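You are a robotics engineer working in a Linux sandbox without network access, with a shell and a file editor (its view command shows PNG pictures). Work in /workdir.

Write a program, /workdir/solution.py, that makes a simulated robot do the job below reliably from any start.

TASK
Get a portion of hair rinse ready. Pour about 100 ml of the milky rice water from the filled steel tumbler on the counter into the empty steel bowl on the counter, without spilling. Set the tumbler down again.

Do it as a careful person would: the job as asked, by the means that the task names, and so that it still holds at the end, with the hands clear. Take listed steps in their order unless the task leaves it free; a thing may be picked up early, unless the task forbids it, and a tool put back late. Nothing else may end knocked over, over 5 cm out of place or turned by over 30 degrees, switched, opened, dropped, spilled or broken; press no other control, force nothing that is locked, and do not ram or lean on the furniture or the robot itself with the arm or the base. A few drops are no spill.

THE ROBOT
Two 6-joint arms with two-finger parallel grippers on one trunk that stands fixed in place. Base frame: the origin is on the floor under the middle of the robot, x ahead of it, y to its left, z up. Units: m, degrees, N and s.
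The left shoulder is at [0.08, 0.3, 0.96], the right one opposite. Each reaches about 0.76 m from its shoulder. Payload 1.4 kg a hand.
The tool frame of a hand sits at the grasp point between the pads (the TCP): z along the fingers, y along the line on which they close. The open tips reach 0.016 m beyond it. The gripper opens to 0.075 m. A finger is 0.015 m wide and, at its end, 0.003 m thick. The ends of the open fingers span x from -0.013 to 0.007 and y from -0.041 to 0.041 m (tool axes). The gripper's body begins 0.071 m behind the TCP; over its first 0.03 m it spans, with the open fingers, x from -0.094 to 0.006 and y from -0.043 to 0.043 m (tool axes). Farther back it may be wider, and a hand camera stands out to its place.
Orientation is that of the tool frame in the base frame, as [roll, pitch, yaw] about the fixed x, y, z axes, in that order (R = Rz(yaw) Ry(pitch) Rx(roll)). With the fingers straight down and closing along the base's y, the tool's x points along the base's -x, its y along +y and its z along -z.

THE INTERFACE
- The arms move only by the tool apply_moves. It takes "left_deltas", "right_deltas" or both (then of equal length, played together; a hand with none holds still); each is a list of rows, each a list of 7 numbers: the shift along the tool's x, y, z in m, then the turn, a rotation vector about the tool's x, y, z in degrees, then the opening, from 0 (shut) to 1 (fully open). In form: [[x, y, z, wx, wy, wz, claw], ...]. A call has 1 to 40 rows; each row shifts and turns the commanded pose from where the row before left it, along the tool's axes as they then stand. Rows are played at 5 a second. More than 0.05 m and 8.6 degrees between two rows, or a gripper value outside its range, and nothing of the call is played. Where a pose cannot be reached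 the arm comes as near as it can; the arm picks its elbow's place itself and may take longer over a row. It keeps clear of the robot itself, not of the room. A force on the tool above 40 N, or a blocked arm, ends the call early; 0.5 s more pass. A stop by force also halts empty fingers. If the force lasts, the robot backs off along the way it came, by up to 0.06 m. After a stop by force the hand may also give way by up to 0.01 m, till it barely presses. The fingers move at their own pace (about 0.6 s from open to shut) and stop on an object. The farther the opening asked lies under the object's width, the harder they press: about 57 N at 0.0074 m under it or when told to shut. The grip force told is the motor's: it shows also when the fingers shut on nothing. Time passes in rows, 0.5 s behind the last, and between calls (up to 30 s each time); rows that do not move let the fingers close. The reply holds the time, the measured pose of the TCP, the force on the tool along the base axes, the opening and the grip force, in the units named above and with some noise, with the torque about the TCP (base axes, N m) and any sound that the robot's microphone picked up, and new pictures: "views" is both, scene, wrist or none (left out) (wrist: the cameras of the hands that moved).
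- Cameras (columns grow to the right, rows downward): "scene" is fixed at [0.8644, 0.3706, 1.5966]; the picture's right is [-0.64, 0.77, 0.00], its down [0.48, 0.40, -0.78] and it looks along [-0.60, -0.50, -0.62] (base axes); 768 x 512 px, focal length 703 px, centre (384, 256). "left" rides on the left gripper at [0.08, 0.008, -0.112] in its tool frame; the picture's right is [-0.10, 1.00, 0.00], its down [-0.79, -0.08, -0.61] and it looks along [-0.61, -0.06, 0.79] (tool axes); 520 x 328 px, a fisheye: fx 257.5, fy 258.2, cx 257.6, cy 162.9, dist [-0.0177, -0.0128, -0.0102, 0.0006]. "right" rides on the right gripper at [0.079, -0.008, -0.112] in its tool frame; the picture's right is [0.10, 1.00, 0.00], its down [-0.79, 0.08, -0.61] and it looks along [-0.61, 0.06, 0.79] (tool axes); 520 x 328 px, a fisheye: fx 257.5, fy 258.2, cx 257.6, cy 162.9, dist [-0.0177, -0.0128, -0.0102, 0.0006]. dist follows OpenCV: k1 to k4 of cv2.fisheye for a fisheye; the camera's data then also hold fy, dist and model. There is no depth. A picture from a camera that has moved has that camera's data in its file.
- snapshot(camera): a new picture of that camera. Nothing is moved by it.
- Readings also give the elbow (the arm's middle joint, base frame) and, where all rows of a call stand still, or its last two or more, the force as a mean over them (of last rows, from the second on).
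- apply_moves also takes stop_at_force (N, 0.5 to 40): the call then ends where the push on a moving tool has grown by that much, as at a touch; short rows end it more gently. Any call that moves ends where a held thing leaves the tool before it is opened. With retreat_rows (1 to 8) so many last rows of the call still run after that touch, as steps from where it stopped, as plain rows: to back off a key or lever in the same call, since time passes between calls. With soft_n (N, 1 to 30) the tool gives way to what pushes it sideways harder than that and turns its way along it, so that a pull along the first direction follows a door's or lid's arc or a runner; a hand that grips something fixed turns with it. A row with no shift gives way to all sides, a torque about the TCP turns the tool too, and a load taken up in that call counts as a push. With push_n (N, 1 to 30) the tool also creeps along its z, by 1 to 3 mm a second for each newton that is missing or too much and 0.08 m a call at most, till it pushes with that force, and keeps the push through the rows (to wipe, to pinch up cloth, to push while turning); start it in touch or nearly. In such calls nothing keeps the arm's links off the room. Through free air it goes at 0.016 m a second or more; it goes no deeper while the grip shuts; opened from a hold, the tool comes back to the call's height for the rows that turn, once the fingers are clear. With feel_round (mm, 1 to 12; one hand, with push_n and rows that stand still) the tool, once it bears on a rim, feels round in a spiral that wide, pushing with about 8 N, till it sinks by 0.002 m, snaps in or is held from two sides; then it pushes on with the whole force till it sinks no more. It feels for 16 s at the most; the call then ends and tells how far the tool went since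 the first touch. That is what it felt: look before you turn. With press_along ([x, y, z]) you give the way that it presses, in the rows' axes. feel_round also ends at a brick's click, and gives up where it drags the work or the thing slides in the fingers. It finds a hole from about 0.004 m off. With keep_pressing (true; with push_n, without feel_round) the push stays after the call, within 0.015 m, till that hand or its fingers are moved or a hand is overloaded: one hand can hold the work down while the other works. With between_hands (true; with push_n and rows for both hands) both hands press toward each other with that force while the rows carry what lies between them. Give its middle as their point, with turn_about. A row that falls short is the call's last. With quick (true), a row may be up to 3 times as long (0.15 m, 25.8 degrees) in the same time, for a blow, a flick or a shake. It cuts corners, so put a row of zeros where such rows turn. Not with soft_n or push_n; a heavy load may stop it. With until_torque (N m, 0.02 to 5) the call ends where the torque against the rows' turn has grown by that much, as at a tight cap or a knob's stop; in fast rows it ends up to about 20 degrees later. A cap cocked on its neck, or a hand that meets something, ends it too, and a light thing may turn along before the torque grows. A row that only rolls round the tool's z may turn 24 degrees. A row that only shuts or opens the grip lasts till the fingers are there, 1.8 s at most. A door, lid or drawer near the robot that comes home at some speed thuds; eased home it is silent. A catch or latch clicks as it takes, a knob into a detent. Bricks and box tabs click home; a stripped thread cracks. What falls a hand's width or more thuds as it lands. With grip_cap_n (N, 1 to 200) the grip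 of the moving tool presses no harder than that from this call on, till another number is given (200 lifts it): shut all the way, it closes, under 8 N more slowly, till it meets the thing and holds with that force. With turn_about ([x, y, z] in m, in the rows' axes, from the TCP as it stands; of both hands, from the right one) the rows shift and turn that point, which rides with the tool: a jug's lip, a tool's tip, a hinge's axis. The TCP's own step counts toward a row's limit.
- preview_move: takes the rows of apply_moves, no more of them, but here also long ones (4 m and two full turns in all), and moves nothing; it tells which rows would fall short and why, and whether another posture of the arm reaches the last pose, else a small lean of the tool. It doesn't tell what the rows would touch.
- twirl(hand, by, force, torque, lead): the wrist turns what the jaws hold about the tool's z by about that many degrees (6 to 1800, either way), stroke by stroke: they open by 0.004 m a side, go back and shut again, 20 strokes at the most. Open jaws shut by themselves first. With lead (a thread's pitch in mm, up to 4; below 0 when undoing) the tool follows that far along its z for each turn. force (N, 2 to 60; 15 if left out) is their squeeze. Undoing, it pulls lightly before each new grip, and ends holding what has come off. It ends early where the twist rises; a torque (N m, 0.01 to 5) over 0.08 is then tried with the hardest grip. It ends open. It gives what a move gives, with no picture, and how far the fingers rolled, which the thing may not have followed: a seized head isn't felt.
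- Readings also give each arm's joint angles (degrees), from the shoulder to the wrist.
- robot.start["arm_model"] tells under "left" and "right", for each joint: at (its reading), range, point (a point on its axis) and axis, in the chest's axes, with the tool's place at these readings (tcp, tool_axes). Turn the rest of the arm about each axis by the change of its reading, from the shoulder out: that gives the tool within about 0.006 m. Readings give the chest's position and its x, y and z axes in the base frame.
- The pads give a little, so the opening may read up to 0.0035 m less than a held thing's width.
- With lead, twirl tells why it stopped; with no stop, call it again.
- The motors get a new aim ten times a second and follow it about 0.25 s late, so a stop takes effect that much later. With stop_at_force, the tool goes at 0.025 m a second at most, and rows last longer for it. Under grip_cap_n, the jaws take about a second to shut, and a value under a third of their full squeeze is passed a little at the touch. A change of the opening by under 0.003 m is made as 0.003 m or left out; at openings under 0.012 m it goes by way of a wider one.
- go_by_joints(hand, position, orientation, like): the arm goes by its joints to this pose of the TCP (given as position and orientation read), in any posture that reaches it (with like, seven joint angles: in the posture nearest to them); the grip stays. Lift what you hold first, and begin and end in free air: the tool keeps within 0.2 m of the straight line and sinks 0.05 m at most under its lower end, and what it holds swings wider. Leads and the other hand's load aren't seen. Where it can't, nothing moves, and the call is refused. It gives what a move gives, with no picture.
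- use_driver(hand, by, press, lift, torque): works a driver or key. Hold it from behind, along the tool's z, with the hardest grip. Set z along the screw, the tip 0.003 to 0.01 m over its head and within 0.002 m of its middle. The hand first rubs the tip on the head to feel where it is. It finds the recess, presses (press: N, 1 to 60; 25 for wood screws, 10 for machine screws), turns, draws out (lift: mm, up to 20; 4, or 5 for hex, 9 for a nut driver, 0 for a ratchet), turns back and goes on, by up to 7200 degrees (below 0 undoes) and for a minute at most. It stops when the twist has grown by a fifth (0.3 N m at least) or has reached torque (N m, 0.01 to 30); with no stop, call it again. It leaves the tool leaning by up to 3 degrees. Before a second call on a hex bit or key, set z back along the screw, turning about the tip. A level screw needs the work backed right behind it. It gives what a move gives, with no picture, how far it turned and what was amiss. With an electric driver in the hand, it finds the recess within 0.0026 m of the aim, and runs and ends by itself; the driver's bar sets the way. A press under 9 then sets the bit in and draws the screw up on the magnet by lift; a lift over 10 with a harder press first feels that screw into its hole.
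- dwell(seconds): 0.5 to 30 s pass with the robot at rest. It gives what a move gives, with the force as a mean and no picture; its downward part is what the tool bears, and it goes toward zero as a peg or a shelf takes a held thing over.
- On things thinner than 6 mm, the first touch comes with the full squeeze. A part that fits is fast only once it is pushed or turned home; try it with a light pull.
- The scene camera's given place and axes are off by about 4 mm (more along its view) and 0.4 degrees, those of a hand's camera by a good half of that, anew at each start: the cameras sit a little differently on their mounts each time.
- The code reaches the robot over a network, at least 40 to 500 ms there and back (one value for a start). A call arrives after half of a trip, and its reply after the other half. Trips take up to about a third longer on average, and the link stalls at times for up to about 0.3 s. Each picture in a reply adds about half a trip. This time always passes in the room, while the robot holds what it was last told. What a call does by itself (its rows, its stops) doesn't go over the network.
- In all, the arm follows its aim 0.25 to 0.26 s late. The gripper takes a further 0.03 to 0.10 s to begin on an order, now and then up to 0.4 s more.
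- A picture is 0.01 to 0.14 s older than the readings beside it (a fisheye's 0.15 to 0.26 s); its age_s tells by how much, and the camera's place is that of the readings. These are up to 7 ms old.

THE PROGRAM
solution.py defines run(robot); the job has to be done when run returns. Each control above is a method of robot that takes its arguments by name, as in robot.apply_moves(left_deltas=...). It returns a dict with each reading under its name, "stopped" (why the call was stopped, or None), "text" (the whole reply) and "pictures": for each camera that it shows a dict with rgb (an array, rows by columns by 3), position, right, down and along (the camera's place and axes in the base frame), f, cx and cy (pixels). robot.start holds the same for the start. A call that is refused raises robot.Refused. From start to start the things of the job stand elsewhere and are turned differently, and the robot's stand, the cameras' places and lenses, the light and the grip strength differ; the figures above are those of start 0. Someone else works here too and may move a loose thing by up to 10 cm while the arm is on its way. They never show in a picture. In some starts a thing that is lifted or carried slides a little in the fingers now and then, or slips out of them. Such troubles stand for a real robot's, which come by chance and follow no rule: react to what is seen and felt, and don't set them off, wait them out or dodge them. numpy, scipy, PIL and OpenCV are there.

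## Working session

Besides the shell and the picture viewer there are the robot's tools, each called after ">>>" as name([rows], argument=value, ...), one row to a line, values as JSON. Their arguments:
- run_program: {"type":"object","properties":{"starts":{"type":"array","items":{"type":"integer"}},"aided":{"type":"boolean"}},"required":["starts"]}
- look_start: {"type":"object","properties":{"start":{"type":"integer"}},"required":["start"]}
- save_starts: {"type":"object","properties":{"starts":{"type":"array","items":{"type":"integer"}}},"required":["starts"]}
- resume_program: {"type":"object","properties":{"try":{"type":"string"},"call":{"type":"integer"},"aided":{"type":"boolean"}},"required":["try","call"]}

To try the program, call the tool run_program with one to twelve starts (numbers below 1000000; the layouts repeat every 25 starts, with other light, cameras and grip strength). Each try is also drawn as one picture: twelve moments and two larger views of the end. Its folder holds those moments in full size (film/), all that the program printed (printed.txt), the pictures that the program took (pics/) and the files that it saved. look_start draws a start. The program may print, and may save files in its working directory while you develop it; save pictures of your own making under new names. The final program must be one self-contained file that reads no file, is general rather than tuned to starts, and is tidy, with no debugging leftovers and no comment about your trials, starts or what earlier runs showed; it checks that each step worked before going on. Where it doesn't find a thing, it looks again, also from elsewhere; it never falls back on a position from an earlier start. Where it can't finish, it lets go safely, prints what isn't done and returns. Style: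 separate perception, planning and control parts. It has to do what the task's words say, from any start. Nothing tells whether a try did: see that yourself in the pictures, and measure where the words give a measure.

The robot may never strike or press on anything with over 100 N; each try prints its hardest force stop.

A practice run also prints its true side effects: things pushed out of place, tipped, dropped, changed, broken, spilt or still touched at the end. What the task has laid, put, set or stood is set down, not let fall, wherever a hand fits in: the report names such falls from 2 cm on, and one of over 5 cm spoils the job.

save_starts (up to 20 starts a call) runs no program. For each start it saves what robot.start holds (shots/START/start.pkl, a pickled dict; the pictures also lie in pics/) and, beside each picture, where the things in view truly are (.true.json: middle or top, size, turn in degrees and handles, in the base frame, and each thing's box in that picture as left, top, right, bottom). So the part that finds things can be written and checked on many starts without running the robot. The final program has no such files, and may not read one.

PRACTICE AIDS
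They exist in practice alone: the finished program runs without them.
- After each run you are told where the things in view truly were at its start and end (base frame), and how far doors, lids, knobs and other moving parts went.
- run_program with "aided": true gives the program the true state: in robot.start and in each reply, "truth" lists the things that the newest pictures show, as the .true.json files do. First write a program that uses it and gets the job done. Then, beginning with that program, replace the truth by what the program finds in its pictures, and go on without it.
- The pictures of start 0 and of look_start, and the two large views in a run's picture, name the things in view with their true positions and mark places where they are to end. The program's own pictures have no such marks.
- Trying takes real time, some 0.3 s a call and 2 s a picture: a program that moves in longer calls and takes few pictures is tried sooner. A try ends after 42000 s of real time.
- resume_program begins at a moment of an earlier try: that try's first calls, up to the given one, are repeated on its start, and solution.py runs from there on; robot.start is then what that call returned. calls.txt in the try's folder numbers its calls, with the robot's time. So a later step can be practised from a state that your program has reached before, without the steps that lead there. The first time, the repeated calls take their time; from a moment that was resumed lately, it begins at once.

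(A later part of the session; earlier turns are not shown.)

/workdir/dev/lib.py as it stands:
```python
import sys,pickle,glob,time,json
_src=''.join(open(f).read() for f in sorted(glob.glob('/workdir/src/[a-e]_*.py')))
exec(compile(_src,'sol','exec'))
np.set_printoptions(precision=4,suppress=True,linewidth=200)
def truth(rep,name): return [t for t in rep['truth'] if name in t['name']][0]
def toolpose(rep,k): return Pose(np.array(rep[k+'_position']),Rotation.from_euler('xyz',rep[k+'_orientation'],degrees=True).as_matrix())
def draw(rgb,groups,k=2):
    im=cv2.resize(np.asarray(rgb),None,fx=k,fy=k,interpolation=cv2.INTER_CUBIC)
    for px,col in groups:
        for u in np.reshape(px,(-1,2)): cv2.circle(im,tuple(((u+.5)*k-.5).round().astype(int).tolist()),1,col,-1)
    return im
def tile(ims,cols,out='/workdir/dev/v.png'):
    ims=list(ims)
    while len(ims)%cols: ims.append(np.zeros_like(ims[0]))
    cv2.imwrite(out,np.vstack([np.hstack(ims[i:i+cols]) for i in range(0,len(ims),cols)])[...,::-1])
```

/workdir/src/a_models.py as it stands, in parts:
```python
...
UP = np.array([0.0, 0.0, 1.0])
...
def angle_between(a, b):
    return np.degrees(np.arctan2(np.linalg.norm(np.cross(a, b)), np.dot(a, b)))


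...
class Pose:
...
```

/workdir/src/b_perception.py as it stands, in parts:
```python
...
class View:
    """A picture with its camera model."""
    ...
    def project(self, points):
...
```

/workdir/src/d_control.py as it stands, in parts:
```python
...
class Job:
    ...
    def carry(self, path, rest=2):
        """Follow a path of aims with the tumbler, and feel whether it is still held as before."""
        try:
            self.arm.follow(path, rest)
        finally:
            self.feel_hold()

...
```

```bash
cd /workdir; cat > dev/trace.py <<'E'
from lib import *
def load(run): return pickle.load(open(glob.glob(f'/workdir/runs/{run}')[0]+'/log.pkl','rb'))
def walk(run):
    last={}
    for i,e in enumerate(load(run)):
        last={**last,**{k:v for k,v in e['rep'].items() if k not in('pictures','truth')}}
        yield i,e,last
def tr(rep,name):
    t=[t for t in rep.get('truth',[]) if t['name']=='steel '+name]
    return t[0] if t else None
if __name__=='__main__':
    lo,hi=(int(sys.argv[2]),int(sys.argv[3])) if len(sys.argv)>2 else (0,999)
    for i,e,last in walk(sys.argv[1]):
        st=e.get('state')
        if not st or not lo<=i<=hi or e['kind']=='end': continue
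        k=st['side']; P=toolpose(last,k); P=Pose(P.position,st['lean']@P.axes)
        o=f"{i} {last['time_s']:.0f}s {e['tag']} {k[0]} {(P.position*1000).round().astype(int)} w{last[k+'_width']*1000:.1f} Fz{last[k+'_force'][2]:.0f}"
        t=tr(e['rep'],'tumbler')
        if st['mouth'] is not None:
            n=P.axes@st['mouth'][1]; mid=P.carry(st['mouth'][0])-n*.0475; o+=f' tilt {angle_between(n,UP):.1f}'
            if t: o+=f" true {t['tilt']} dpos {((np.array(t['centre'])-mid)*1000).round().astype(int)}"
        elif t: o+=f" T {t['centre']} {t['tilt']}"
        b=tr(e['rep'],'bowl')
        if b and 'bowl' in st['places']: o+=f" dB {((np.r_[b['centre'][:2],.933]-st['places']['bowl'])*1000).round().astype(int)}"
        if e['rep'].get('stopped'): o+=' STOP '+e['rep']['stopped']
        for key in e['rep']:
            if 'sound' in key or 'heard' in key: o+=f" {key}={e['rep'][key]}"
        print(o)
E
cd dev; python3 trace.py 006_start2 12 91
```

```text
12 31s take r [ 561 -174 1034] w75.0 Fz2 T [0.617, -0.159, 0.928] 0 dB [ 4  0 -2]
13 31s take r [ 561 -174 1034] w75.0 Fz2 T [0.617, -0.159, 0.928] 0 dB [ 4  0 -2]
14 31s take/scan_scene r [ 561 -174 1034] w75.0 Fz2 T [0.617, -0.159, 0.928] 0 dB [ 4  0 -2]
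15 36s take r [ 557 -172  938] w75.0 Fz3 T [0.617, -0.159, 0.928] 0 dB [ 4  0 -2]
16 36s take r [ 557 -172  938] w75.0 Fz3 T [0.617, -0.159, 0.928] 0 dB [ 4  0 -2]
17 38s take r [ 565 -169  926] w75.0 Fz0 T [0.617, -0.159, 0.928] 0 dB [ 4  0 -2]
18 39s take r [ 585 -163  931] w75.0 Fz1 T [0.617, -0.159, 0.928] 0 dB [ 4  0 -2]
19 41s take r [ 612 -155  931] w75.0 Fz0 T [0.617, -0.159, 0.928] 0 dB [ 4  0 -2]
20 43s take/grip r [ 610 -155  929] w61.5 Fz0 T [0.618, -0.156, 0.928] 1 dB [ 4  0 -2]
21 46s take r [ 602 -158  933] w61.5 Fz-5 tilt 4.5 true 5 dpos [ 3 -1  1] dB [ 4  0 -2]
22 48s take r [ 602 -158 1026] w0.0 Fz0 tilt 2.6 true 0 dpos [ -5   1 -94] dB [ 4  0 -2] STOP stopped in row 7 (right hand): the held thing left the tool; the commanded pose is now the measured one
23 50s make_safe r [ 601 -158 1026] w0.0 Fz-2 T [0.601, -0.156, 0.928] 0 dB [ 4  0 -2]
24 52s make_safe/grip r [ 601 -159 1026] w75.0 Fz-1 T [0.6, -0.157, 0.928] 0 dB [ 4  0 -2]
25 58s inspect r [ 552  103 1066] w75.0 Fz-2 T [0.6, -0.157, 0.928] 0 dB [ 4  0 -2]
26 58s inspect r [ 552  103 1066] w75.0 Fz-2 T [0.6, -0.156, 0.928] 0 dB [ 4  0 -2]
27 62s inspect r [ 567 -162 1048] w75.0 Fz-2 T [0.6, -0.156, 0.928] 0 dB [ 3  0 -2]
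28 62s inspect r [ 567 -162 1048] w75.0 Fz-2 T [0.6, -0.157, 0.928] 0 dB [ 3  0 -2]
29 66s take r [ 541 -169 1031] w75.0 Fz0 T [0.6, -0.156, 0.928] 0 dB [ 3  0 -2]
30 66s take r [ 541 -169 1031] w75.0 Fz0 T [0.6, -0.156, 0.928] 0 dB [ 3  0 -2]
31 66s take/scan_scene r [ 541 -169 1031] w75.0 Fz0 T [0.6, -0.157, 0.928] 0 dB [ 3  0 -2]
32 71s take r [ 536 -169  936] w75.0 Fz2 T [0.6, -0.157, 0.928] 0 dB [ 3  0 -2]
33 71s take r [ 536 -169  936] w75.0 Fz2 T [0.6, -0.156, 0.928] 0 dB [ 3  0 -2]
34 72s take r [ 542 -168  926] w75.0 Fz1 T [0.6, -0.156, 0.928] 0 dB [ 3  0 -2]
35 74s take r [ 565 -160  934] w75.0 Fz-2 T [0.601, -0.157, 0.928] 0 dB [ 3  0 -2]
36 76s take r [ 592 -153  931] w75.0 Fz-0 T [0.6, -0.157, 0.928] 0 dB [ 3  0 -2]
37 78s take/grip r [ 593 -154  932] w62.0 Fz0 T [0.6, -0.153, 0.928] 0 dB [ 3  0 -2]
38 80s take r [ 583 -155  935] w62.0 Fz-4 tilt 4.6 true 5 dpos [ 5 -1 -3] dB [ 3  0 -2]
39 83s take r [ 576 -157 1013] w62.0 Fz-4 tilt 0.8 true 1 dpos [ 5  0 -2] dB [ 3  0 -2]
40 86s put_down r [ 580  -48 1030] w62.0 Fz-2 tilt 1.5 true 1 dpos [ 5  0 -2] dB [ 3  0 -2]
41 88s put_down r [596 -38 968] w62.0 Fz-0 tilt 0.5 true 1 dpos [ 4 -1 -2] dB [ 3  0 -2]
42 90s put_down r [596 -38 943] w62.0 Fz-0 tilt 0.5 true 1 dpos [ 4  0 -2] dB [ 3  0 -2]
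43 92s put_down r [595 -38 940] w62.0 Fz-1 tilt 0.5 true 1 dpos [ 4  0 -2] dB [ 3  0 -2]
44 93s put_down r [596 -38 934] w62.0 Fz0 tilt 0.5 true 1 dpos [ 5  0 -2] dB [ 3  0 -2]
45 94s put_down r [596 -37 933] w62.0 Fz1 tilt 1.0 true 1 dpos [ 5  0 -2] dB [ 3  0 -2]
46 96s put_down r [596 -38 932] w62.0 Fz3 tilt 1.0 true 1 dpos [ 5  0 -1] dB [ 3  0 -2]
47 99s put_down/grip r [596 -39 933] w75.0 Fz0 tilt 1.1 true 0 dpos [ 5  0 -1] dB [ 3  0 -2]
48 102s put_down/back_away r [ 541  -64 1025] w75.0 Fz-3 T [0.604, -0.037, 0.928] 0 dB [ 3  0 -2]
49 108s use r [ 287 -457 1091] w75.0 Fz-4 T [0.604, -0.037, 0.928] 0 dB [ 3  0 -2]
50 112s inspect l [ 515  202 1045] w75.0 Fz-4 T [0.604, -0.037, 0.928] 0 dB [ 3  0 -2]
51 112s inspect l [ 515  202 1045] w75.0 Fz-4 T [0.604, -0.037, 0.928] 0 dB [ 3  0 -2]
52 117s inspect l [ 572  -24 1068] w75.0 Fz-2 T [0.604, -0.037, 0.928] 0 dB [1 0 1]
53 117s inspect l [ 572  -24 1068] w75.0 Fz-2 T [0.604, -0.037, 0.928] 0 dB [1 0 1]
54 122s take l [ 554   -4 1047] w75.0 Fz1 T [0.604, -0.037, 0.928] 0 dB [1 0 1]
55 122s take l [ 554   -4 1047] w75.0 Fz1 T [0.604, -0.037, 0.928] 0 dB [1 0 1]
56 122s take/scan_scene l [ 554   -4 1047] w75.0 Fz1 T [0.604, -0.037, 0.928] 0 dB [1 0 1]
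57 127s take l [548  -4 949] w75.0 Fz2 T [0.604, -0.037, 0.928] 0 dB [1 0 1]
58 127s take l [548  -4 949] w75.0 Fz2 T [0.604, -0.037, 0.928] 0 dB [1 0 1]
59 129s take l [551 -10 924] w75.0 Fz0 T [0.604, -0.037, 0.928] 0 dB [1 0 1]
60 130s take l [571 -24 936] w75.0 Fz1 T [0.604, -0.037, 0.928] 0 dB [1 0 1]
61 132s take l [593 -36 933] w75.0 Fz-0 T [0.604, -0.037, 0.928] 0 dB [1 0 1]
62 135s take/grip l [594 -35 933] w61.2 Fz1 T [0.602, -0.04, 0.928] 0 dB [1 0 1]
63 137s take l [590 -31 936] w61.2 Fz-3 tilt 3.5 true 4 dpos [ 3 -4 -2] dB [1 0 1]
64 140s take l [ 580  -21 1006] w61.2 Fz-4 tilt 2.7 true 3 dpos [ 4 -4 -2] dB [1 0 1]
65 146s pour/approach_bowl l [ 534  268 1021] w61.2 Fz-1 tilt 26.7 true 26 dpos [ 3 -6  0] dB [1 0 1]
66 146s pour/approach_bowl/see_bowl l [ 534  268 1021] w61.2 Fz-1 tilt 26.7 true 26 dpos [ 3 -6  0] dB [1 0 1]
67 149s pour l [ 569  249 1014] w61.2 Fz-3 tilt 37.3 true 37 dpos [ 3 -5  2] dB [-1 -2  0]
68 149s pour/see_bowl l [ 569  249 1014] w61.2 Fz-3 tilt 37.3 true 37 dpos [ 3 -5  2] dB [-1 -2  0]
69 152s pour l [573 243 996] w61.2 Fz-3 tilt 38.6 true 38 dpos [ 3 -5  2] dB [ 0 -1  1]
70 158s pour l [574 242 989] w60.2 Fz-1 tilt 62.5 true 63 dpos [ 5 -9  3] dB [ 0 -1  1]
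71 161s pour l [574 244 986] w60.0 Fz-2 tilt 68.5 true 69 dpos [  6 -10   3] dB [ 0 -1  1]
72 163s pour l [574 244 986] w60.0 Fz-2 tilt 68.5 true 69 dpos [  6 -10   3] dB [ 0 -1  1]
73 167s pour l [ 570  246 1004] w58.7 Fz-3 tilt 40.0 true 43 dpos [  8 -11   5] dB [ 0 -1  1]
74 169s pour l [ 538  276 1024] w58.7 Fz0 tilt 30.1 true 33 dpos [ 8 -9  5] dB [ 0 -1  1]
75 174s put_down l [ 581  -21 1042] w58.7 Fz-4 tilt 1.0 true 4 dpos [ 8 -3  5] dB [ 0 -1  1]
76 177s put_down l [595 -42 974] w58.7 Fz1 tilt 0.6 true 3 dpos [ 8 -2  5] dB [ 0 -1  1]
77 180s put_down l [592 -39 942] w58.7 Fz1 tilt 0.3 true 4 dpos [ 8 -4  5] dB [ 0 -1  1]
78 181s put_down l [592 -39 941] w58.7 Fz1 tilt 0.3 true 3 dpos [ 8 -4  5] dB [ 0 -1  1]
79 182s put_down l [592 -39 935] w58.7 Fz1 tilt 0.3 true 3 dpos [ 9 -3  5] dB [ 0 -1  1]
80 184s put_down l [592 -39 932] w58.7 Fz1 tilt 0.3 true 3 dpos [ 8 -4  5] dB [ 0 -1  1]
81 185s put_down l [593 -40 929] w58.7 Fz0 tilt 0.3 true 3 dpos [ 8 -3  5] dB [ 0 -1  1]
82 186s put_down l [594 -41 928] w58.7 Fz1 tilt 0.9 true 3 dpos [ 9 -3  6] dB [ 0 -1  1]
83 188s put_down l [592 -44 932] w58.7 Fz-1 tilt 1.2 true 4 dpos [ 9 -2  5] dB [ 0 -1  1]
84 190s put_down/grip l [592 -44 932] w74.7 Fz-0 tilt 1.3 true 0 dpos [ 9 -1  2] dB [ 0 -1  1]
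85 194s put_down/back_away l [ 545   -9 1033] w74.7 Fz-2 T [0.604, -0.048, 0.928] 0 dB [ 0 -1  1]
86 199s gauge/inspect l [ 599  -90 1080] w74.7 Fz-2 T [0.604, -0.048, 0.928] 0 dB [ 0 -1  1]
87 199s gauge/inspect l [ 599  -90 1080] w74.7 Fz-2 T [0.604, -0.048, 0.928] 0 dB [ 0 -1  1]
88 208s gauge/inspect l [ 640  -35 1072] w74.7 Fz-3 T [0.604, -0.048, 0.928] 0 dB [ 0 -1  1]
89 210s gauge/inspect l [ 649  -39 1074] w74.7 Fz-2 T [0.604, -0.048, 0.928] 0 dB [ 0 -1  1]
90 210s gauge/inspect l [ 649  -39 1074] w74.7 Fz-2 T [0.604, -0.048, 0.928] 0 dB [ 0 -1  1]
91 216s use l [ 294  464 1075] w74.7 Fz0 T [0.604, -0.048, 0.928] 0 dB [ 0 -1  1]
```

View /workdir/runs/006_start2/film.png

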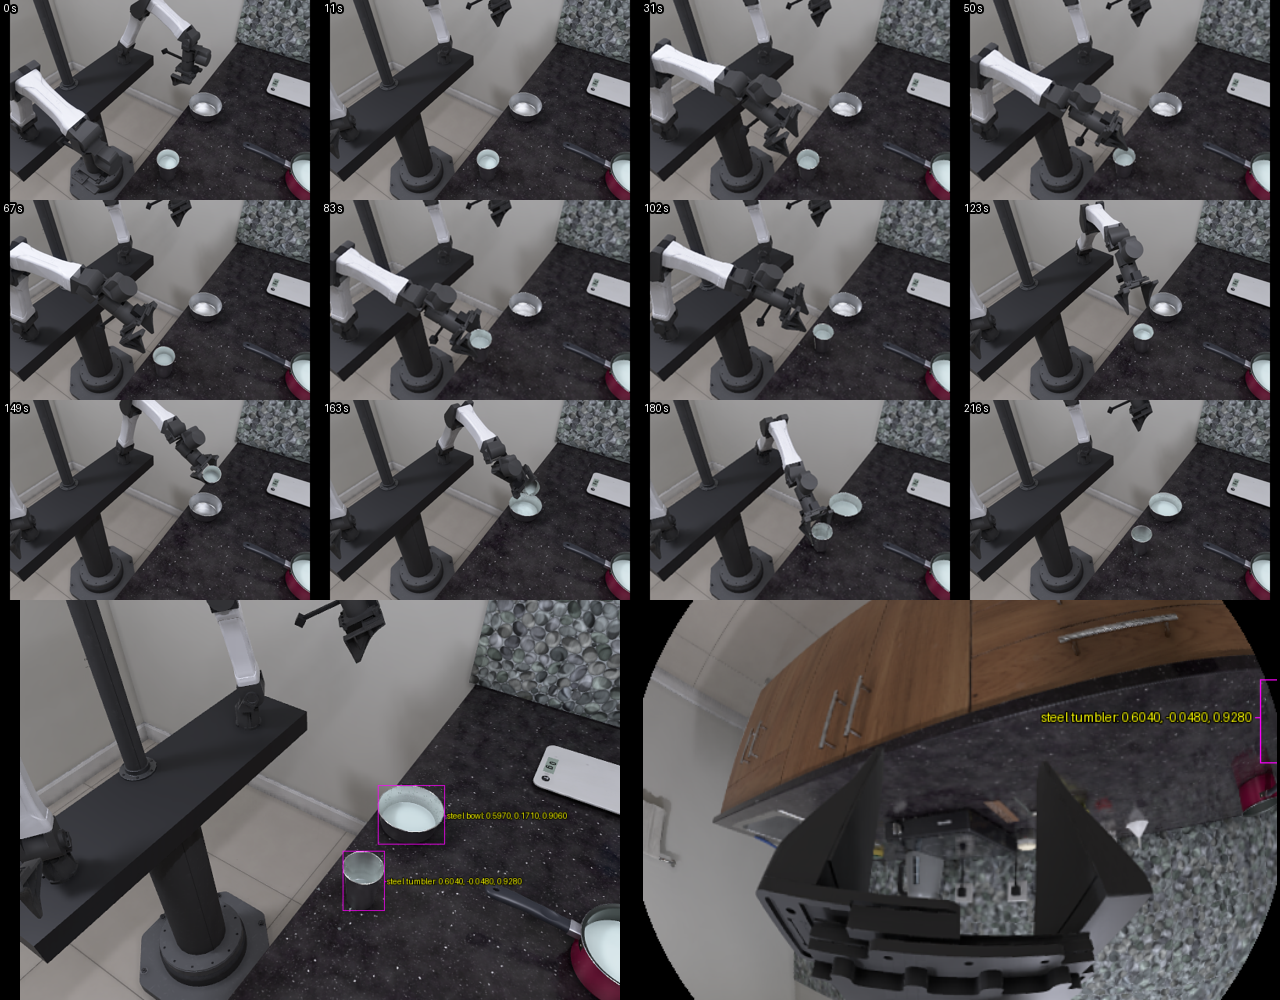

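```bash
cd /workdir/dev; cat > pics.py <<'E'
from trace import *
def get(run,idx,cam=None):
    for i,e,last in walk(run):
        if i==idx:
            p=e['rep'].get('pictures',{}); cam=cam or e['state']['side']; return np.array(p[cam]['rgb']),p[cam],e,last
def label(im,t): im=im.copy(); cv2.putText(im,t,(4,16),0,.5,(255,255,0),1); return im
def crop_at(pic,P,half,size=420):
    v=View(pic); c=v.project(np.asarray(P)); h=half*v.focal[0]/np.linalg.norm(P-v.eye)
    M=np.array([[size/2/h,0,size/2-c[0]*size/2/h],[0,size/2/h,size/2-c[1]*size/2/h]])
    return cv2.warpAffine(np.array(pic['rgb']),M,(size,size),flags=cv2.INTER_CUBIC)
E
python3 - <<'E'
from pics import *
r='006_start2'
ims=[label(cv2.resize(get(r,i)[0][20:300,150:430],None,fx=1.5,fy=1.5),str(i)) for i in(62,69,70,72,73)]
ims=[im[:420,:420] for im in ims[:4]]+[label(cv2.resize(get(r,i)[0][20:300,150:430],None,fx=1.5,fy=1.5),str(i)) for i in(73,75,83,22)]
for run in('006_start0','006_start1','006_start2'):
    L=[(i,e) for i,e,l in walk(run) if e['tag']=='pour' and e['kind']=='move']
    for i,e in L[2:4]+L[-3:-1]:
        ims.append(label(crop_at(e['rep']['pictures']['scene'],e['state']['places']['bowl']+[0,0,.01],.12),f'{run} {i}'))
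tile(ims,4)
E
```

```text
(no output)
```

View /workdir/dev/v.png

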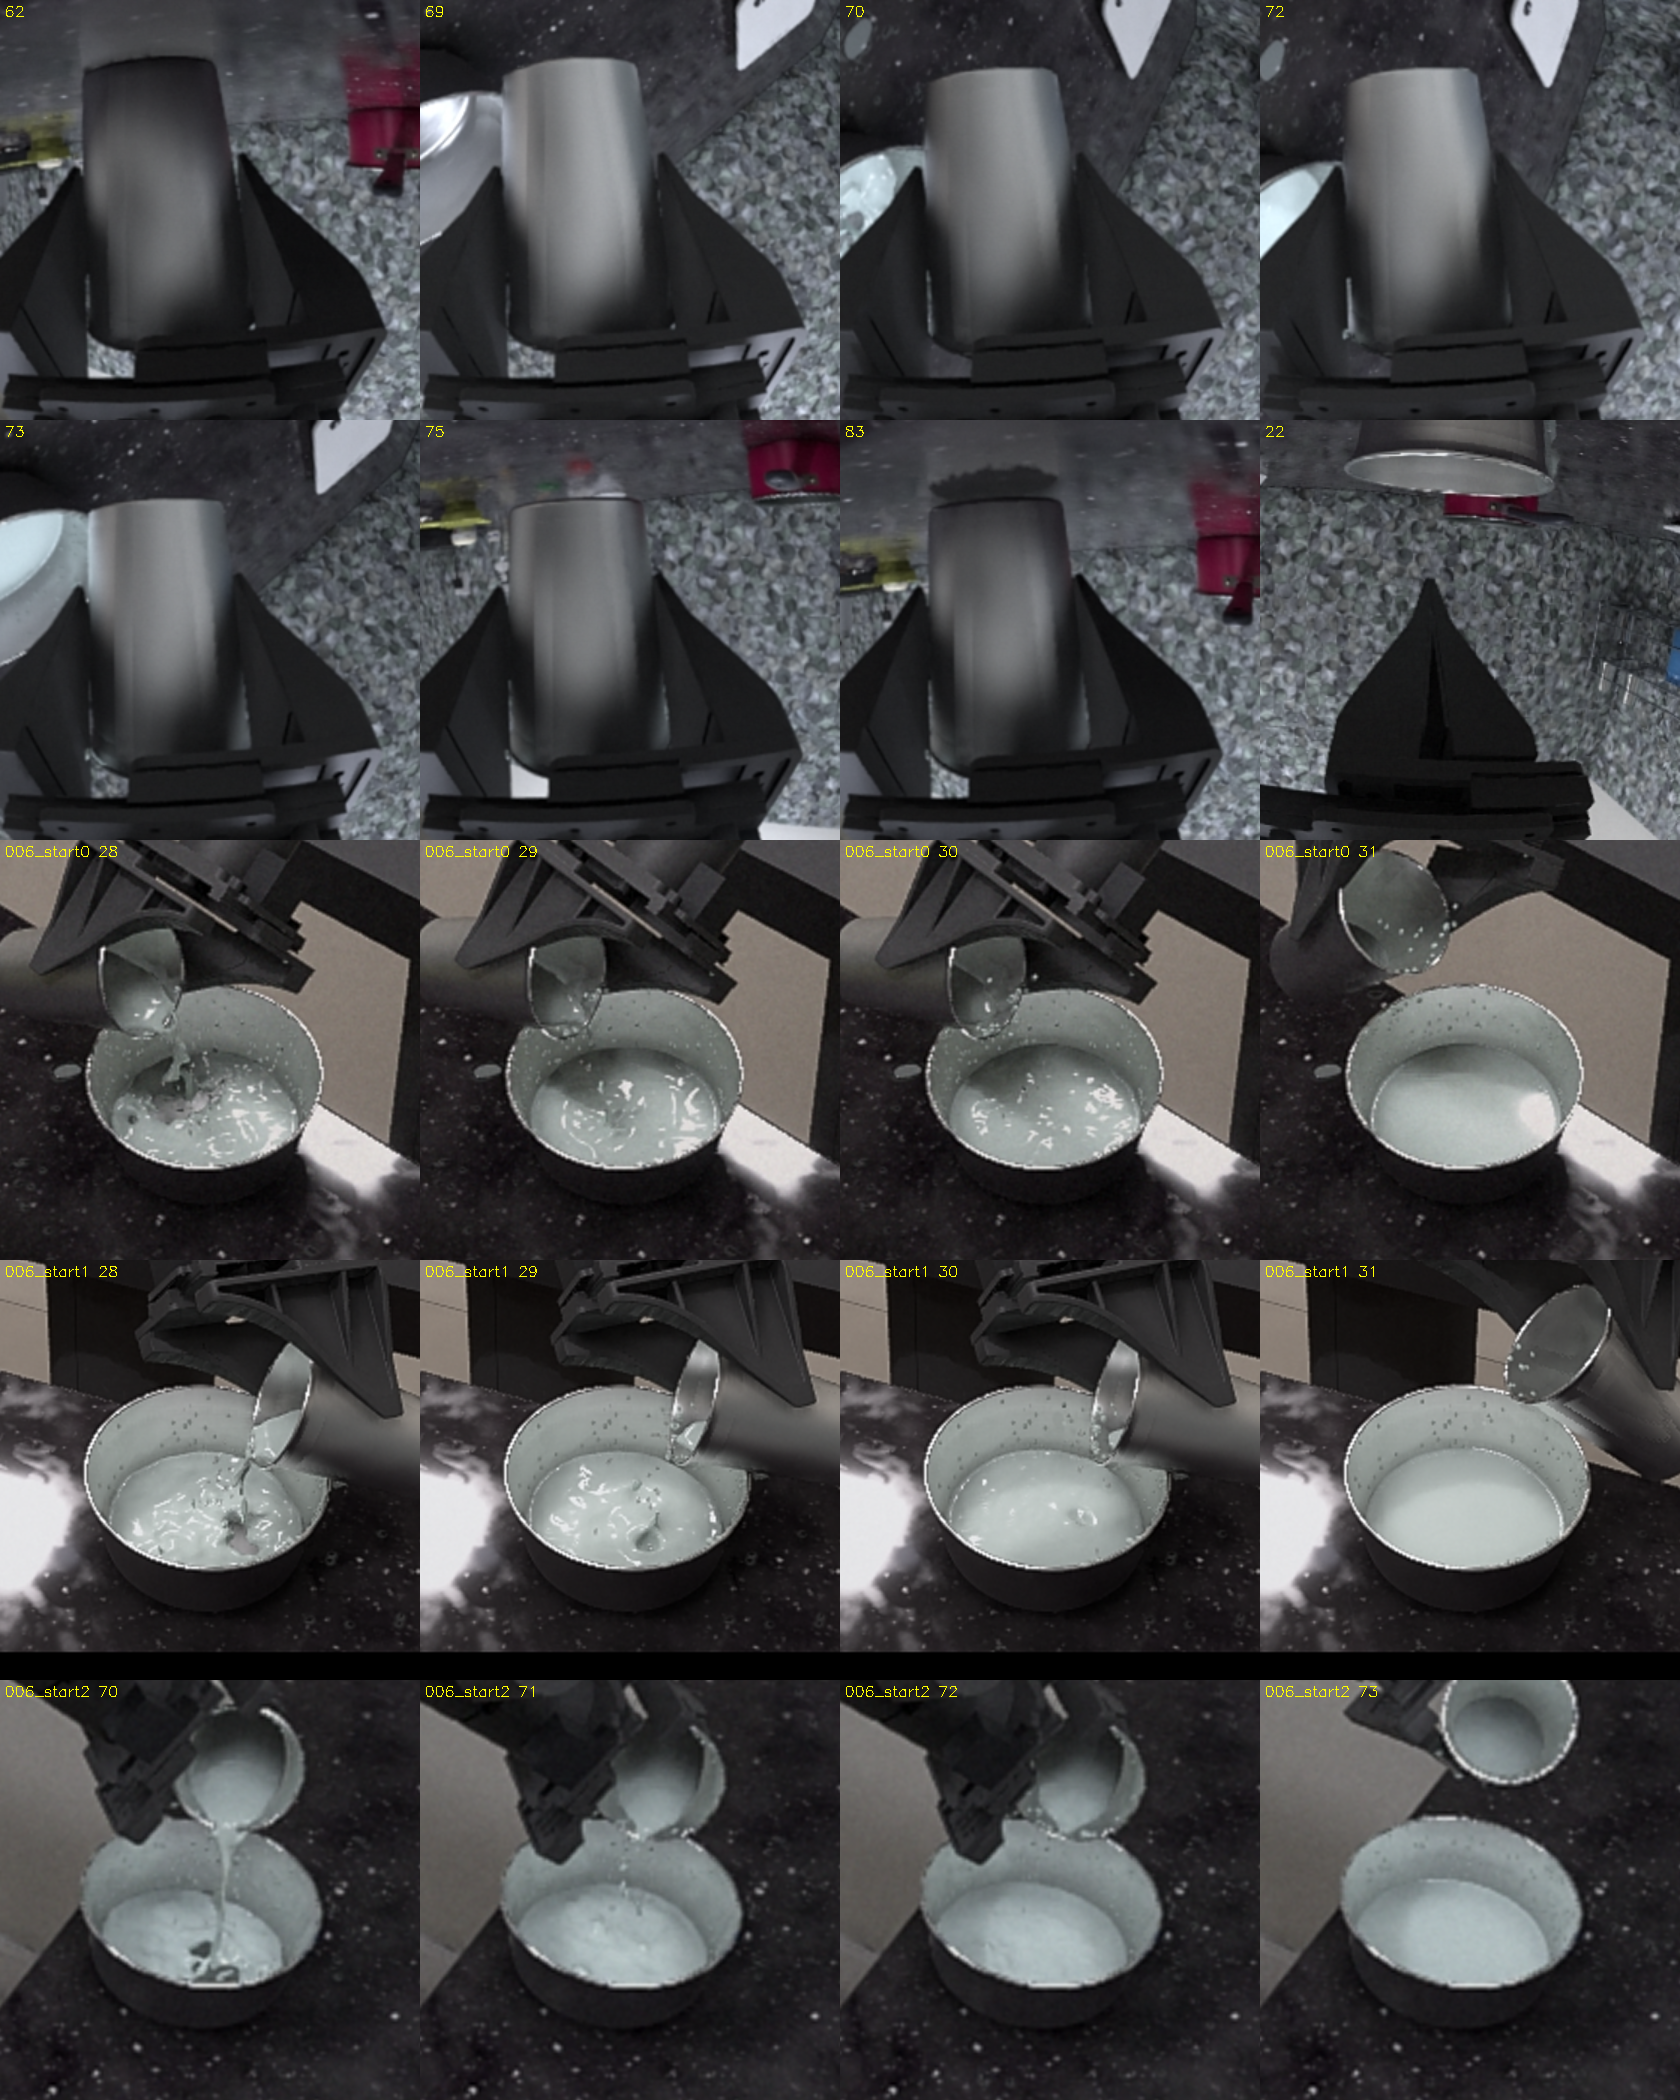

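```bash
cd /workdir; cat src/a_models.py src/b_perception.py
```

```text
"""Pour about 100 ml of rice water from the steel tumbler into the steel bowl.

The vessels are found by their rims. The liquid line inside the tumbler tells how much it
holds, and its shape tells how far it has to be tilted to give up the portion. When it stands
on the counter again the line is read once more, and a short portion is topped up.

Units are metres, degrees, seconds and millilitres.
"""
from dataclasses import dataclass
from itertools import product

import cv2
import numpy as np
from scipy import ndimage
from scipy.optimize import least_squares
from scipy.spatial.transform import Rotation

# ======================================================================================
# Geometry and models
# ======================================================================================

PORTION = 100.0
COUNTER_HEIGHT = 0.88
UP = np.array([0.0, 0.0, 1.0])


class Trouble(Exception):
    """A step did not work."""


def unit(vector):
    return vector / (np.linalg.norm(vector, axis=-1, keepdims=True) + 1e-12)


def turn(axis, angle):
    """Rotation matrices about an axis, for one angle or an array of them."""
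    return Rotation.from_rotvec(np.radians(angle)[..., None] * unit(np.asarray(axis, float))).as_matrix()


def align(source, target):
    """The smallest rotation that takes one direction to another."""
    return turn(np.cross(source, target), angle_between(source, target))


def angle_between(a, b):
    return np.degrees(np.arctan2(np.linalg.norm(np.cross(a, b)), np.dot(a, b)))


def direction(heading):
    return np.array([np.cos(np.radians(heading)), np.sin(np.radians(heading)), 0.0])


def heading_of(vector):
    return np.degrees(np.arctan2(vector[1], vector[0]))


def spacing(a, b):
    """Horizontal distance."""
    return np.linalg.norm((a - b)[..., :2], axis=-1)


def circle(centre, radius, normal=UP, count=120):
    first = unit(np.cross([0.0, 1.0, 0.0], normal))
    angles = np.linspace(0, 2 * np.pi, count, endpoint=False)[:, None]
    return centre + radius * (np.cos(angles) * first + np.sin(angles) * np.cross(normal, first))


@dataclass(frozen=True)
class Pose:
    position: np.ndarray
    axes: np.ndarray

    def carry(self, points):
        """From this frame to the base frame."""
        return self.position + points @ self.axes.T

    def local(self, points):
        """From the base frame to this frame."""
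        return (points - self.position) @ self.axes

    def shifted(self, offset):
        return Pose(self.position + offset, self.axes)

    def toward(self, other, share):
        swing = Rotation.from_matrix(self.axes.T @ other.axes).as_rotvec()
        return Pose(self.position + share * (other.position - self.position),
                    self.axes @ Rotation.from_rotvec(share * swing).as_matrix())

    def gap(self, other):
        """Distance and angle to another pose."""
        return (np.linalg.norm(other.position - self.position),
                np.degrees(Rotation.from_matrix(self.axes.T @ other.axes).magnitude()))


@dataclass(frozen=True)
class Rim:
    """The mouth of a vessel: its centre and the direction in which it opens."""
    centre: np.ndarray
    normal: np.ndarray


@dataclass(frozen=True)
class Vessel:
    name: str
    radius: float
    height: float

    @property
    def top(self):
        return COUNTER_HEIGHT + self.height


TUMBLER = Vessel("tumbler", 0.036, 0.095)
BOWL = Vessel("bowl", 0.0678, 0.053)
TAPER = 0.094
SHEET = 0.0006
LIP_RADIUS = 0.0352


def outer_radius(depth):
    """Of the tumbler's wall, so far under its rim."""
    return 0.0253 + TAPER * (TUMBLER.height - depth)


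def inner_radius(depth):
    return outer_radius(depth) - SHEET


SLICE = 0.00025
DEPTHS = np.arange(SLICE / 2, TUMBLER.height - 0.001, SLICE)


def volume_under(depth):
    """What the upright tumbler holds when the liquid stands so far under its rim."""
    return 1e6 * SLICE * np.sum(np.pi * inner_radius(DEPTHS[DEPTHS > depth]) ** 2)


def volume_kept(tilt):
    """What the tumbler can hold at this tilt."""
    radius = inner_radius(DEPTHS)
    shore = np.clip((LIP_RADIUS - DEPTHS / np.tan(np.radians(tilt))) / radius, -1, 1)
    return 1e6 * SLICE * np.sum(radius ** 2 * (np.arccos(shore) - shore * np.sqrt(1 - shore ** 2)))


def tilt_keeping(volume):
    tilts = np.arange(90.0, 4.0, -1.0)
    return float(np.interp(volume, [volume_kept(tilt) for tilt in tilts], tilts))


def tumbler_points(mouth):
    depths = np.linspace(0, TUMBLER.height, 13)
    return np.vstack([circle(mouth.centre - depth * mouth.normal,
                             outer_radius(depth) if depth else TUMBLER.radius, mouth.normal, 16)
                      for depth in depths])


def finger_points(opening, side):
    """Corners of a finger in the tool frame."""
    corners = np.array([[0.007, 0.0, 0.016], [-0.013, 0.0, 0.016], [0.007, 0.003, 0.016],
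                        [-0.013, 0.003, 0.016], [0.013, 0.0, -0.03], [0.012, 0.015, -0.03],
                        [0.01, 0.02, -0.05], [0.006, 0.0, -0.071], [0.006, 0.025, -0.071],
                        [-0.06, 0.0, -0.071], [-0.06, 0.015, -0.071]])
    return (corners + [0, opening / 2, 0]) * [1, side, 1]


def hand_points(opening=0.075):
    """Corners of the fingers, the gripper's body, the camera and the wrist in the tool frame."""
    body = list(product((0.006, -0.044, -0.094), (-0.043, 0.043), (-0.071, -0.101)))
    camera = list(product((0.09,), (-0.018, 0.018), (-0.1, -0.125)))
    wrist = list(product((-0.004, -0.084), (-0.035, 0.035), (-0.2,)))
    return np.vstack([finger_points(opening, 1), finger_points(opening, -1), body, camera, wrist])


# ======================================================================================
# Perception
# ======================================================================================

class View:
    """A picture with its camera model."""

    def __init__(self, picture):
        grey = cv2.cvtColor(np.asarray(picture["rgb"]), cv2.COLOR_RGB2GRAY)
        self.grey = grey.astype(np.float32)
        self.shade = np.log(self.grey + 20)
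        self.soft = cv2.GaussianBlur(self.shade, (0, 0), 1.0)
        self.eye = np.array(picture["position"], float)
        axes = np.column_stack([picture["right"], picture["down"], picture["along"]])
        self.axes = Rotation.from_matrix(axes).as_matrix()
        self.focal = np.array([picture["f"], picture.get("fy", picture["f"])])
        self.middle = np.array([picture["cx"], picture["cy"]]) - 0.5
        self.fisheye = picture.get("dist")
        self.clear = np.zeros(grey.shape, np.uint8)
        self.clear[3:-3, 3:-3] = 1
        if self.fisheye is not None:
            rows, columns = np.indices(grey.shape)
            self.clear[np.hypot(columns - self.middle[0], rows - self.middle[1]) > 0.97 * self.focal[0]] = 0

    def swing(self, rotation, pivot):
        """Correct the camera's pose by a rotation about a point."""
        self.eye = pivot + rotation @ (self.eye - pivot)
        self.axes = rotation @ self.axes

    def project(self, points):
        local = (points - self.eye) @ self.axes
        if self.fisheye is None:
            return local[..., :2] / np.maximum(local[..., 2:], 1e-3) * self.focal + self.middle
        aside = np.maximum(np.hypot(local[..., 0], local[..., 1]), 1e-9)
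        angle = np.minimum(np.arctan2(aside, local[..., 2]), 1.3)
        bent = angle * np.polyval([*self.fisheye[::-1], 1.0], angle ** 2)
        return local[..., :2] * (bent / aside)[..., None] * self.focal + self.middle

    def hide(self, points):
        """Leave out the part of the picture that these points span."""
        hull = cv2.convexHull(np.clip(self.project(points), -2000, 2000).astype(np.int32))
        cv2.fillConvexPoly(self.clear, hull, 0)
        cv2.polylines(self.clear, [hull], True, 0, 7)

    def hide_hand(self, tool, opening):
        for side in (-1, 1):
            self.hide(tool.carry(finger_points(opening, side)))
        body = product((0.006, -0.094), np.linspace(-0.05, 0.05, 5), (-0.071, -0.1))
        self.hide(tool.carry(np.array(list(body))))

    def shows(self, pixels):
        return sample(self.clear, pixels, order=0) > 0


def sample(image, pixels, order=1):
    return ndimage.map_coordinates(image, [pixels[..., 1], pixels[..., 0]], order=order, mode="nearest")


def curve_normals(pixels):
    tangents = unit(np.gradient(pixels, axis=-2))
    return np.stack([tangents[..., 1], -tangents[..., 0]], -1)


def find_edges(view, pixels, normals, reach, either_sign=False):
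    """Near each pixel, the step from bright to dark along its normal; and whether there is one."""
    offsets = np.arange(-reach - 1, reach + 1.01, 0.25)
    tangents = np.stack([-normals[:, 1], normals[:, 0]], 1)
    lines = pixels[:, None] + normals[:, None] * offsets[:, None]
    profile = np.mean([sample(view.grey, lines + tangents[:, None] * aside) for aside in (-1, 0, 1)], 0)
    fall = -4 * ndimage.gaussian_filter1d(profile, 2, axis=1, order=1)
    if either_sign:
        fall = np.abs(fall)
    contrast = fall / (ndimage.gaussian_filter1d(profile, 4, axis=1) + 30)
    best = 4 + np.argmax((contrast * np.exp(-0.5 * (offsets / reach) ** 2))[:, 4:-4], 1)
    each = np.arange(len(pixels))
    for _ in range(3):
        best = best + (fall[each, best + 1] > fall[each, best]) - (fall[each, best - 1] > fall[each, best])
    before, peak, after = (fall[each, best + step] for step in (-1, 0, 1))
    fine = np.clip(0.5 * (before - after) / np.minimum(before - 2 * peak + after, -1e-6), -1, 1)
    edges = pixels + normals * (offsets[best] + 0.25 * fine)[:, None]
    return edges, (contrast[each, best] > 0.04) & view.shows(edges)


def nudged(rim, change):
    """A rim shifted by the first three numbers and tipped by the last two."""
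    first = unit(np.cross([0.0, 1.0, 0.0], rim.normal))
    return Rim(rim.centre + change[:3],
               unit(rim.normal + change[3] * first + change[4] * np.cross(rim.normal, first)))


def ring_peaks(view, vessel, near, span, normal, step=0.0015):
    """Places in a plane where a bright disc as wide as the vessel's mouth shows, with scores."""
    plane = Pose(near, align(UP, normal))
    ticks = [np.arange(-half, half, step) for half in np.broadcast_to(span, 2) + vessel.radius]
    grid = np.stack(np.meshgrid(*ticks, [0.0], indexing="ij"), -1)[:, :, 0]
    pixels = view.project(plane.carry(grid)).astype(np.float32)
    flat = cv2.remap(view.shade, pixels, None, cv2.INTER_LINEAR, borderMode=cv2.BORDER_REPLICATE)
    slopes = np.array(np.gradient(cv2.GaussianBlur(flat, (0, 0), 0.8)))
    slopes *= cv2.remap(view.clear, pixels, None, cv2.INTER_NEAREST) / (np.hypot(*slopes) + 0.03)
    size = int(vessel.radius / step) + 4
    spokes = np.mgrid[-size:size + 1, -size:size + 1]
    length = np.hypot(*spokes) + 1e-9
    band = np.exp(-0.5 * ((length - vessel.radius / step - 0.6) / 0.7) ** 2)
    score = -sum(cv2.filter2D(slope, -1, (band / band.sum() * spoke / length).astype(np.float32),
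                              borderType=cv2.BORDER_CONSTANT) for slope, spoke in zip(slopes, spokes))
    tops = (score == ndimage.maximum_filter(score, 15)) & (score > 0.1) & np.all(np.abs(grid[..., :2]) <= span, -1)
    return list(zip(score[tops], plane.carry(grid[tops])))


def fit_rim(view, vessel, guess, tip_freedom):
    """Fit the vessel's rim to the edges near a guess.

    Gives the rim and, for points all round it, which are in sight and which lie on an edge.
    """
    def drawn(change):
        rim = nudged(guess, change)
        return view.project(circle(rim.centre, vessel.radius, rim.normal))

    change = np.zeros(5)
    for reach in (6, 4, 2.5, 1.5, 1.5):
        pixels = drawn(change)
        normals = curve_normals(pixels)
        normals *= np.sign(np.sum(normals * (pixels - pixels.mean(0))))
        edges, found = find_edges(view, pixels, normals, reach)

        def misfit(trial):
            off = np.sum((drawn(trial) - edges) * normals, 1)[found]
            return np.r_[off, trial[:3] * 5, np.degrees(trial[3:]) * 0.3 / tip_freedom]

        change = least_squares(misfit, change, loss="cauchy", f_scale=reach / 4,
                               x_scale=[0.001] * 3 + [0.01] * 2, max_nfev=15).x
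    pixels = drawn(change)
    on_edge = found & (np.abs(np.sum((pixels - edges) * normals, 1)) < 0.7)
    return nudged(guess, change), view.shows(pixels), on_edge


def find_rims(view, vessel, near, span, normal=UP, rise=0.018, tip=0.0, tip_freedom=6.0):
    """Rims of the vessel's size within span of a place, the best first.

    The place may be off by rise along the normal, and the normal by tip.
    """
    across = np.cross(near - view.eye, normal)
    peaks = []
    for lift in np.arange(-rise, rise + 1e-6, 0.006):
        for lean in np.arange(-tip, tip + 1e-6, 3.0):
            tipped = turn(across, lean) @ normal
            peaks += [(score, Rim(centre, tipped))
                      for score, centre in ring_peaks(view, vessel, near + lift * normal, span, tipped)]
    tried, rims = [], []
    for _, guess in sorted(peaks, key=lambda peak: -peak[0]):
        pixel = view.project(guess.centre)
        if any(np.linalg.norm(pixel - other) < 4 for other in tried):
            continue
        tried.append(pixel)
        rim, in_sight, on_edge = fit_rim(view, vessel, guess, tip_freedom)
        if (on_edge.mean() > 0.3 and on_edge.sum() > 0.55 * in_sight.sum()
                and abs((rim.centre - near) @ normal) < 0.022 + 0.035 * np.linalg.norm(rim.centre - view.eye)
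                and angle_between(rim.normal, normal) < tip + 5):
            rims.append((on_edge.mean(), rim))
        if len(tried) == 5:
            break
    return [rim for _, rim in sorted(rims, key=lambda entry: -entry[0])]


def scene_places(view, vessel):
    """Where on the counter, within the arms' reach, the fixed camera shows such a vessel."""
    rims = find_rims(view, vessel, np.array([0.53, 0.0, vessel.top]), (0.26, 0.52), rise=0.0, tip_freedom=0.5)
    sights = [rim.centre - view.eye for rim in rims]
    return [view.eye + sight * (vessel.top - view.eye[2]) / sight[2] for sight in sights]


def lies_within(view, tumbler, bowl):
    """Whether a supposed tumbler rim is only a ring on the inside of the bowl."""
    mouth = view.project(circle(bowl, BOWL.radius + 0.004)).astype(np.float32)
    ring = view.project(circle(tumbler, TUMBLER.radius, count=20))
    return np.mean([cv2.pointPolygonTest(mouth, tuple(pixel), False) > 0 for pixel in ring]) > 0.7


def liquid_line_evidence(view, rim):
    """For each of DEPTHS, how sharp a level line runs along the tumbler's far wall there."""
    to_eye = view.eye - rim.centre
    away = -unit(to_eye - (to_eye @ rim.normal) * rim.normal)
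    spokes = turn(rim.normal, np.linspace(-50, 50, 60)) @ away
    wall = (rim.centre - DEPTHS[:, None, None] * rim.normal + inner_radius(DEPTHS)[:, None, None] * spokes)
    sight = view.eye - wall
    exits = wall + sight * (DEPTHS[:, None] / (sight @ rim.normal))[..., None]
    pixels = view.project(wall)
    seen = (np.linalg.norm(exits - rim.centre, axis=-1) < TUMBLER.radius - 0.0035) & view.shows(pixels)
    shade = ndimage.uniform_filter1d(sample(view.shade, pixels), 9, axis=1)
    slope = ndimage.gaussian_filter1d(shade, 2, axis=0, order=1)
    sharp = np.abs(slope - ndimage.gaussian_filter1d(slope, 10, axis=0))
    evidence = np.sum(np.sqrt(sharp / SLICE * 0.001) * seen, 1) / np.maximum(seen.sum(1), 25)
    return np.where(DEPTHS > 0.012, evidence, 0.0)


def liquid_depth(evidence):
    """The depth of the liquid line under the rim, and how many times it outdoes the next best."""
    evidence = evidence - np.median(evidence[evidence > 0])
    best = np.argmax(evidence)
    rival = evidence[np.abs(DEPTHS - DEPTHS[best]) > 0.005].max()
    return DEPTHS[best], evidence[best] / max(rival, 1e-6)


def tumbler_outline(eye, centre, normal):
    """The curves that bound the tumbler for an eye under its rim: both sides, foot and rim.

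    centre and normal may be stacks of poses.
    """
    centre, normal = centre[..., None, :], normal[..., None, :]
    height = np.sum((eye - centre) * normal, -1, keepdims=True)
    level = eye - centre - height * normal
    front = unit(level)
    aside = np.cross(normal, front)
    depths = np.linspace(0.01, TUMBLER.height - 0.004, 32)[:, None]
    radius = outer_radius(depths)
    cosine = (radius + TAPER * (height + depths)) / np.linalg.norm(level, axis=-1, keepdims=True)
    curves = [centre - depths * normal + radius * (cosine * front + side * np.sqrt(1 - cosine ** 2) * aside)
              for side in (-1, 1)]
    angles = np.radians(np.linspace(-55, 55, 32))[:, None]
    arc = np.cos(angles) * front + np.sin(angles) * aside
    curves.append(centre - TUMBLER.height * normal + (outer_radius(TUMBLER.height) - 0.001) * arc)
    curves.append(centre + TUMBLER.radius * arc)
    return np.stack(curves, -3)


def outline_score(view, centre, normal):
    """How well the tumbler's outline parts a smooth inside from its background, from 0 to 1."""
    pixels = view.project(tumbler_outline(view.eye, centre, normal))
    outward = curve_normals(pixels)
    outward *= np.sign(np.sum(outward * (pixels - pixels.mean((-2, -3), keepdims=True)), -1, keepdims=True))
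    step = sample(view.shade, pixels + outward) - sample(view.shade, pixels - outward)
    inside = sample(view.soft, pixels - 3 * outward)
    rough = ndimage.uniform_filter1d(np.abs(inside - ndimage.uniform_filter1d(inside, 5)), 7)
    edge = np.tanh(np.abs(ndimage.uniform_filter1d(step, 3)) / 0.12) / (1 + (rough / 0.03) ** 2)
    shown = view.shows(pixels)
    return np.sum(edge * shown, (-1, -2)) / np.maximum(shown.sum((-1, -2)), 48)


def fit_tumbler(view, guess, shift, tip, seed=0):
    """The tumbler's pose from its outline, within shift and tip of a guess, and the fit's score."""
    random = np.random.default_rng(seed)
    middle = guess.centre - guess.normal * TUMBLER.height / 2
    frame = align(UP, guess.normal)
    spread = np.array([shift] * 3 + [np.radians(tip)] * 2) / 2
    changes = random.normal(size=(1500, 5)) * spread
    for stage in range(9):
        normals = unit(np.c_[changes[:, 3:], np.ones(len(changes))]) @ frame.T
        centres = middle + changes[:, :3] + normals * TUMBLER.height / 2
        scores = outline_score(view, centres, normals)
        order = np.argsort(0.004 * np.sum((changes / spread) ** 2, 1) - scores)
        elite = changes[order[:30]]
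        jitter = random.normal(size=(450, 5)) * spread * 0.3 * 0.65 ** stage
        changes = np.vstack([elite, np.repeat(elite, 15, 0) + jitter])
    return Rim(centres[order[0]], normals[order[0]]), scores[order[0]]
```

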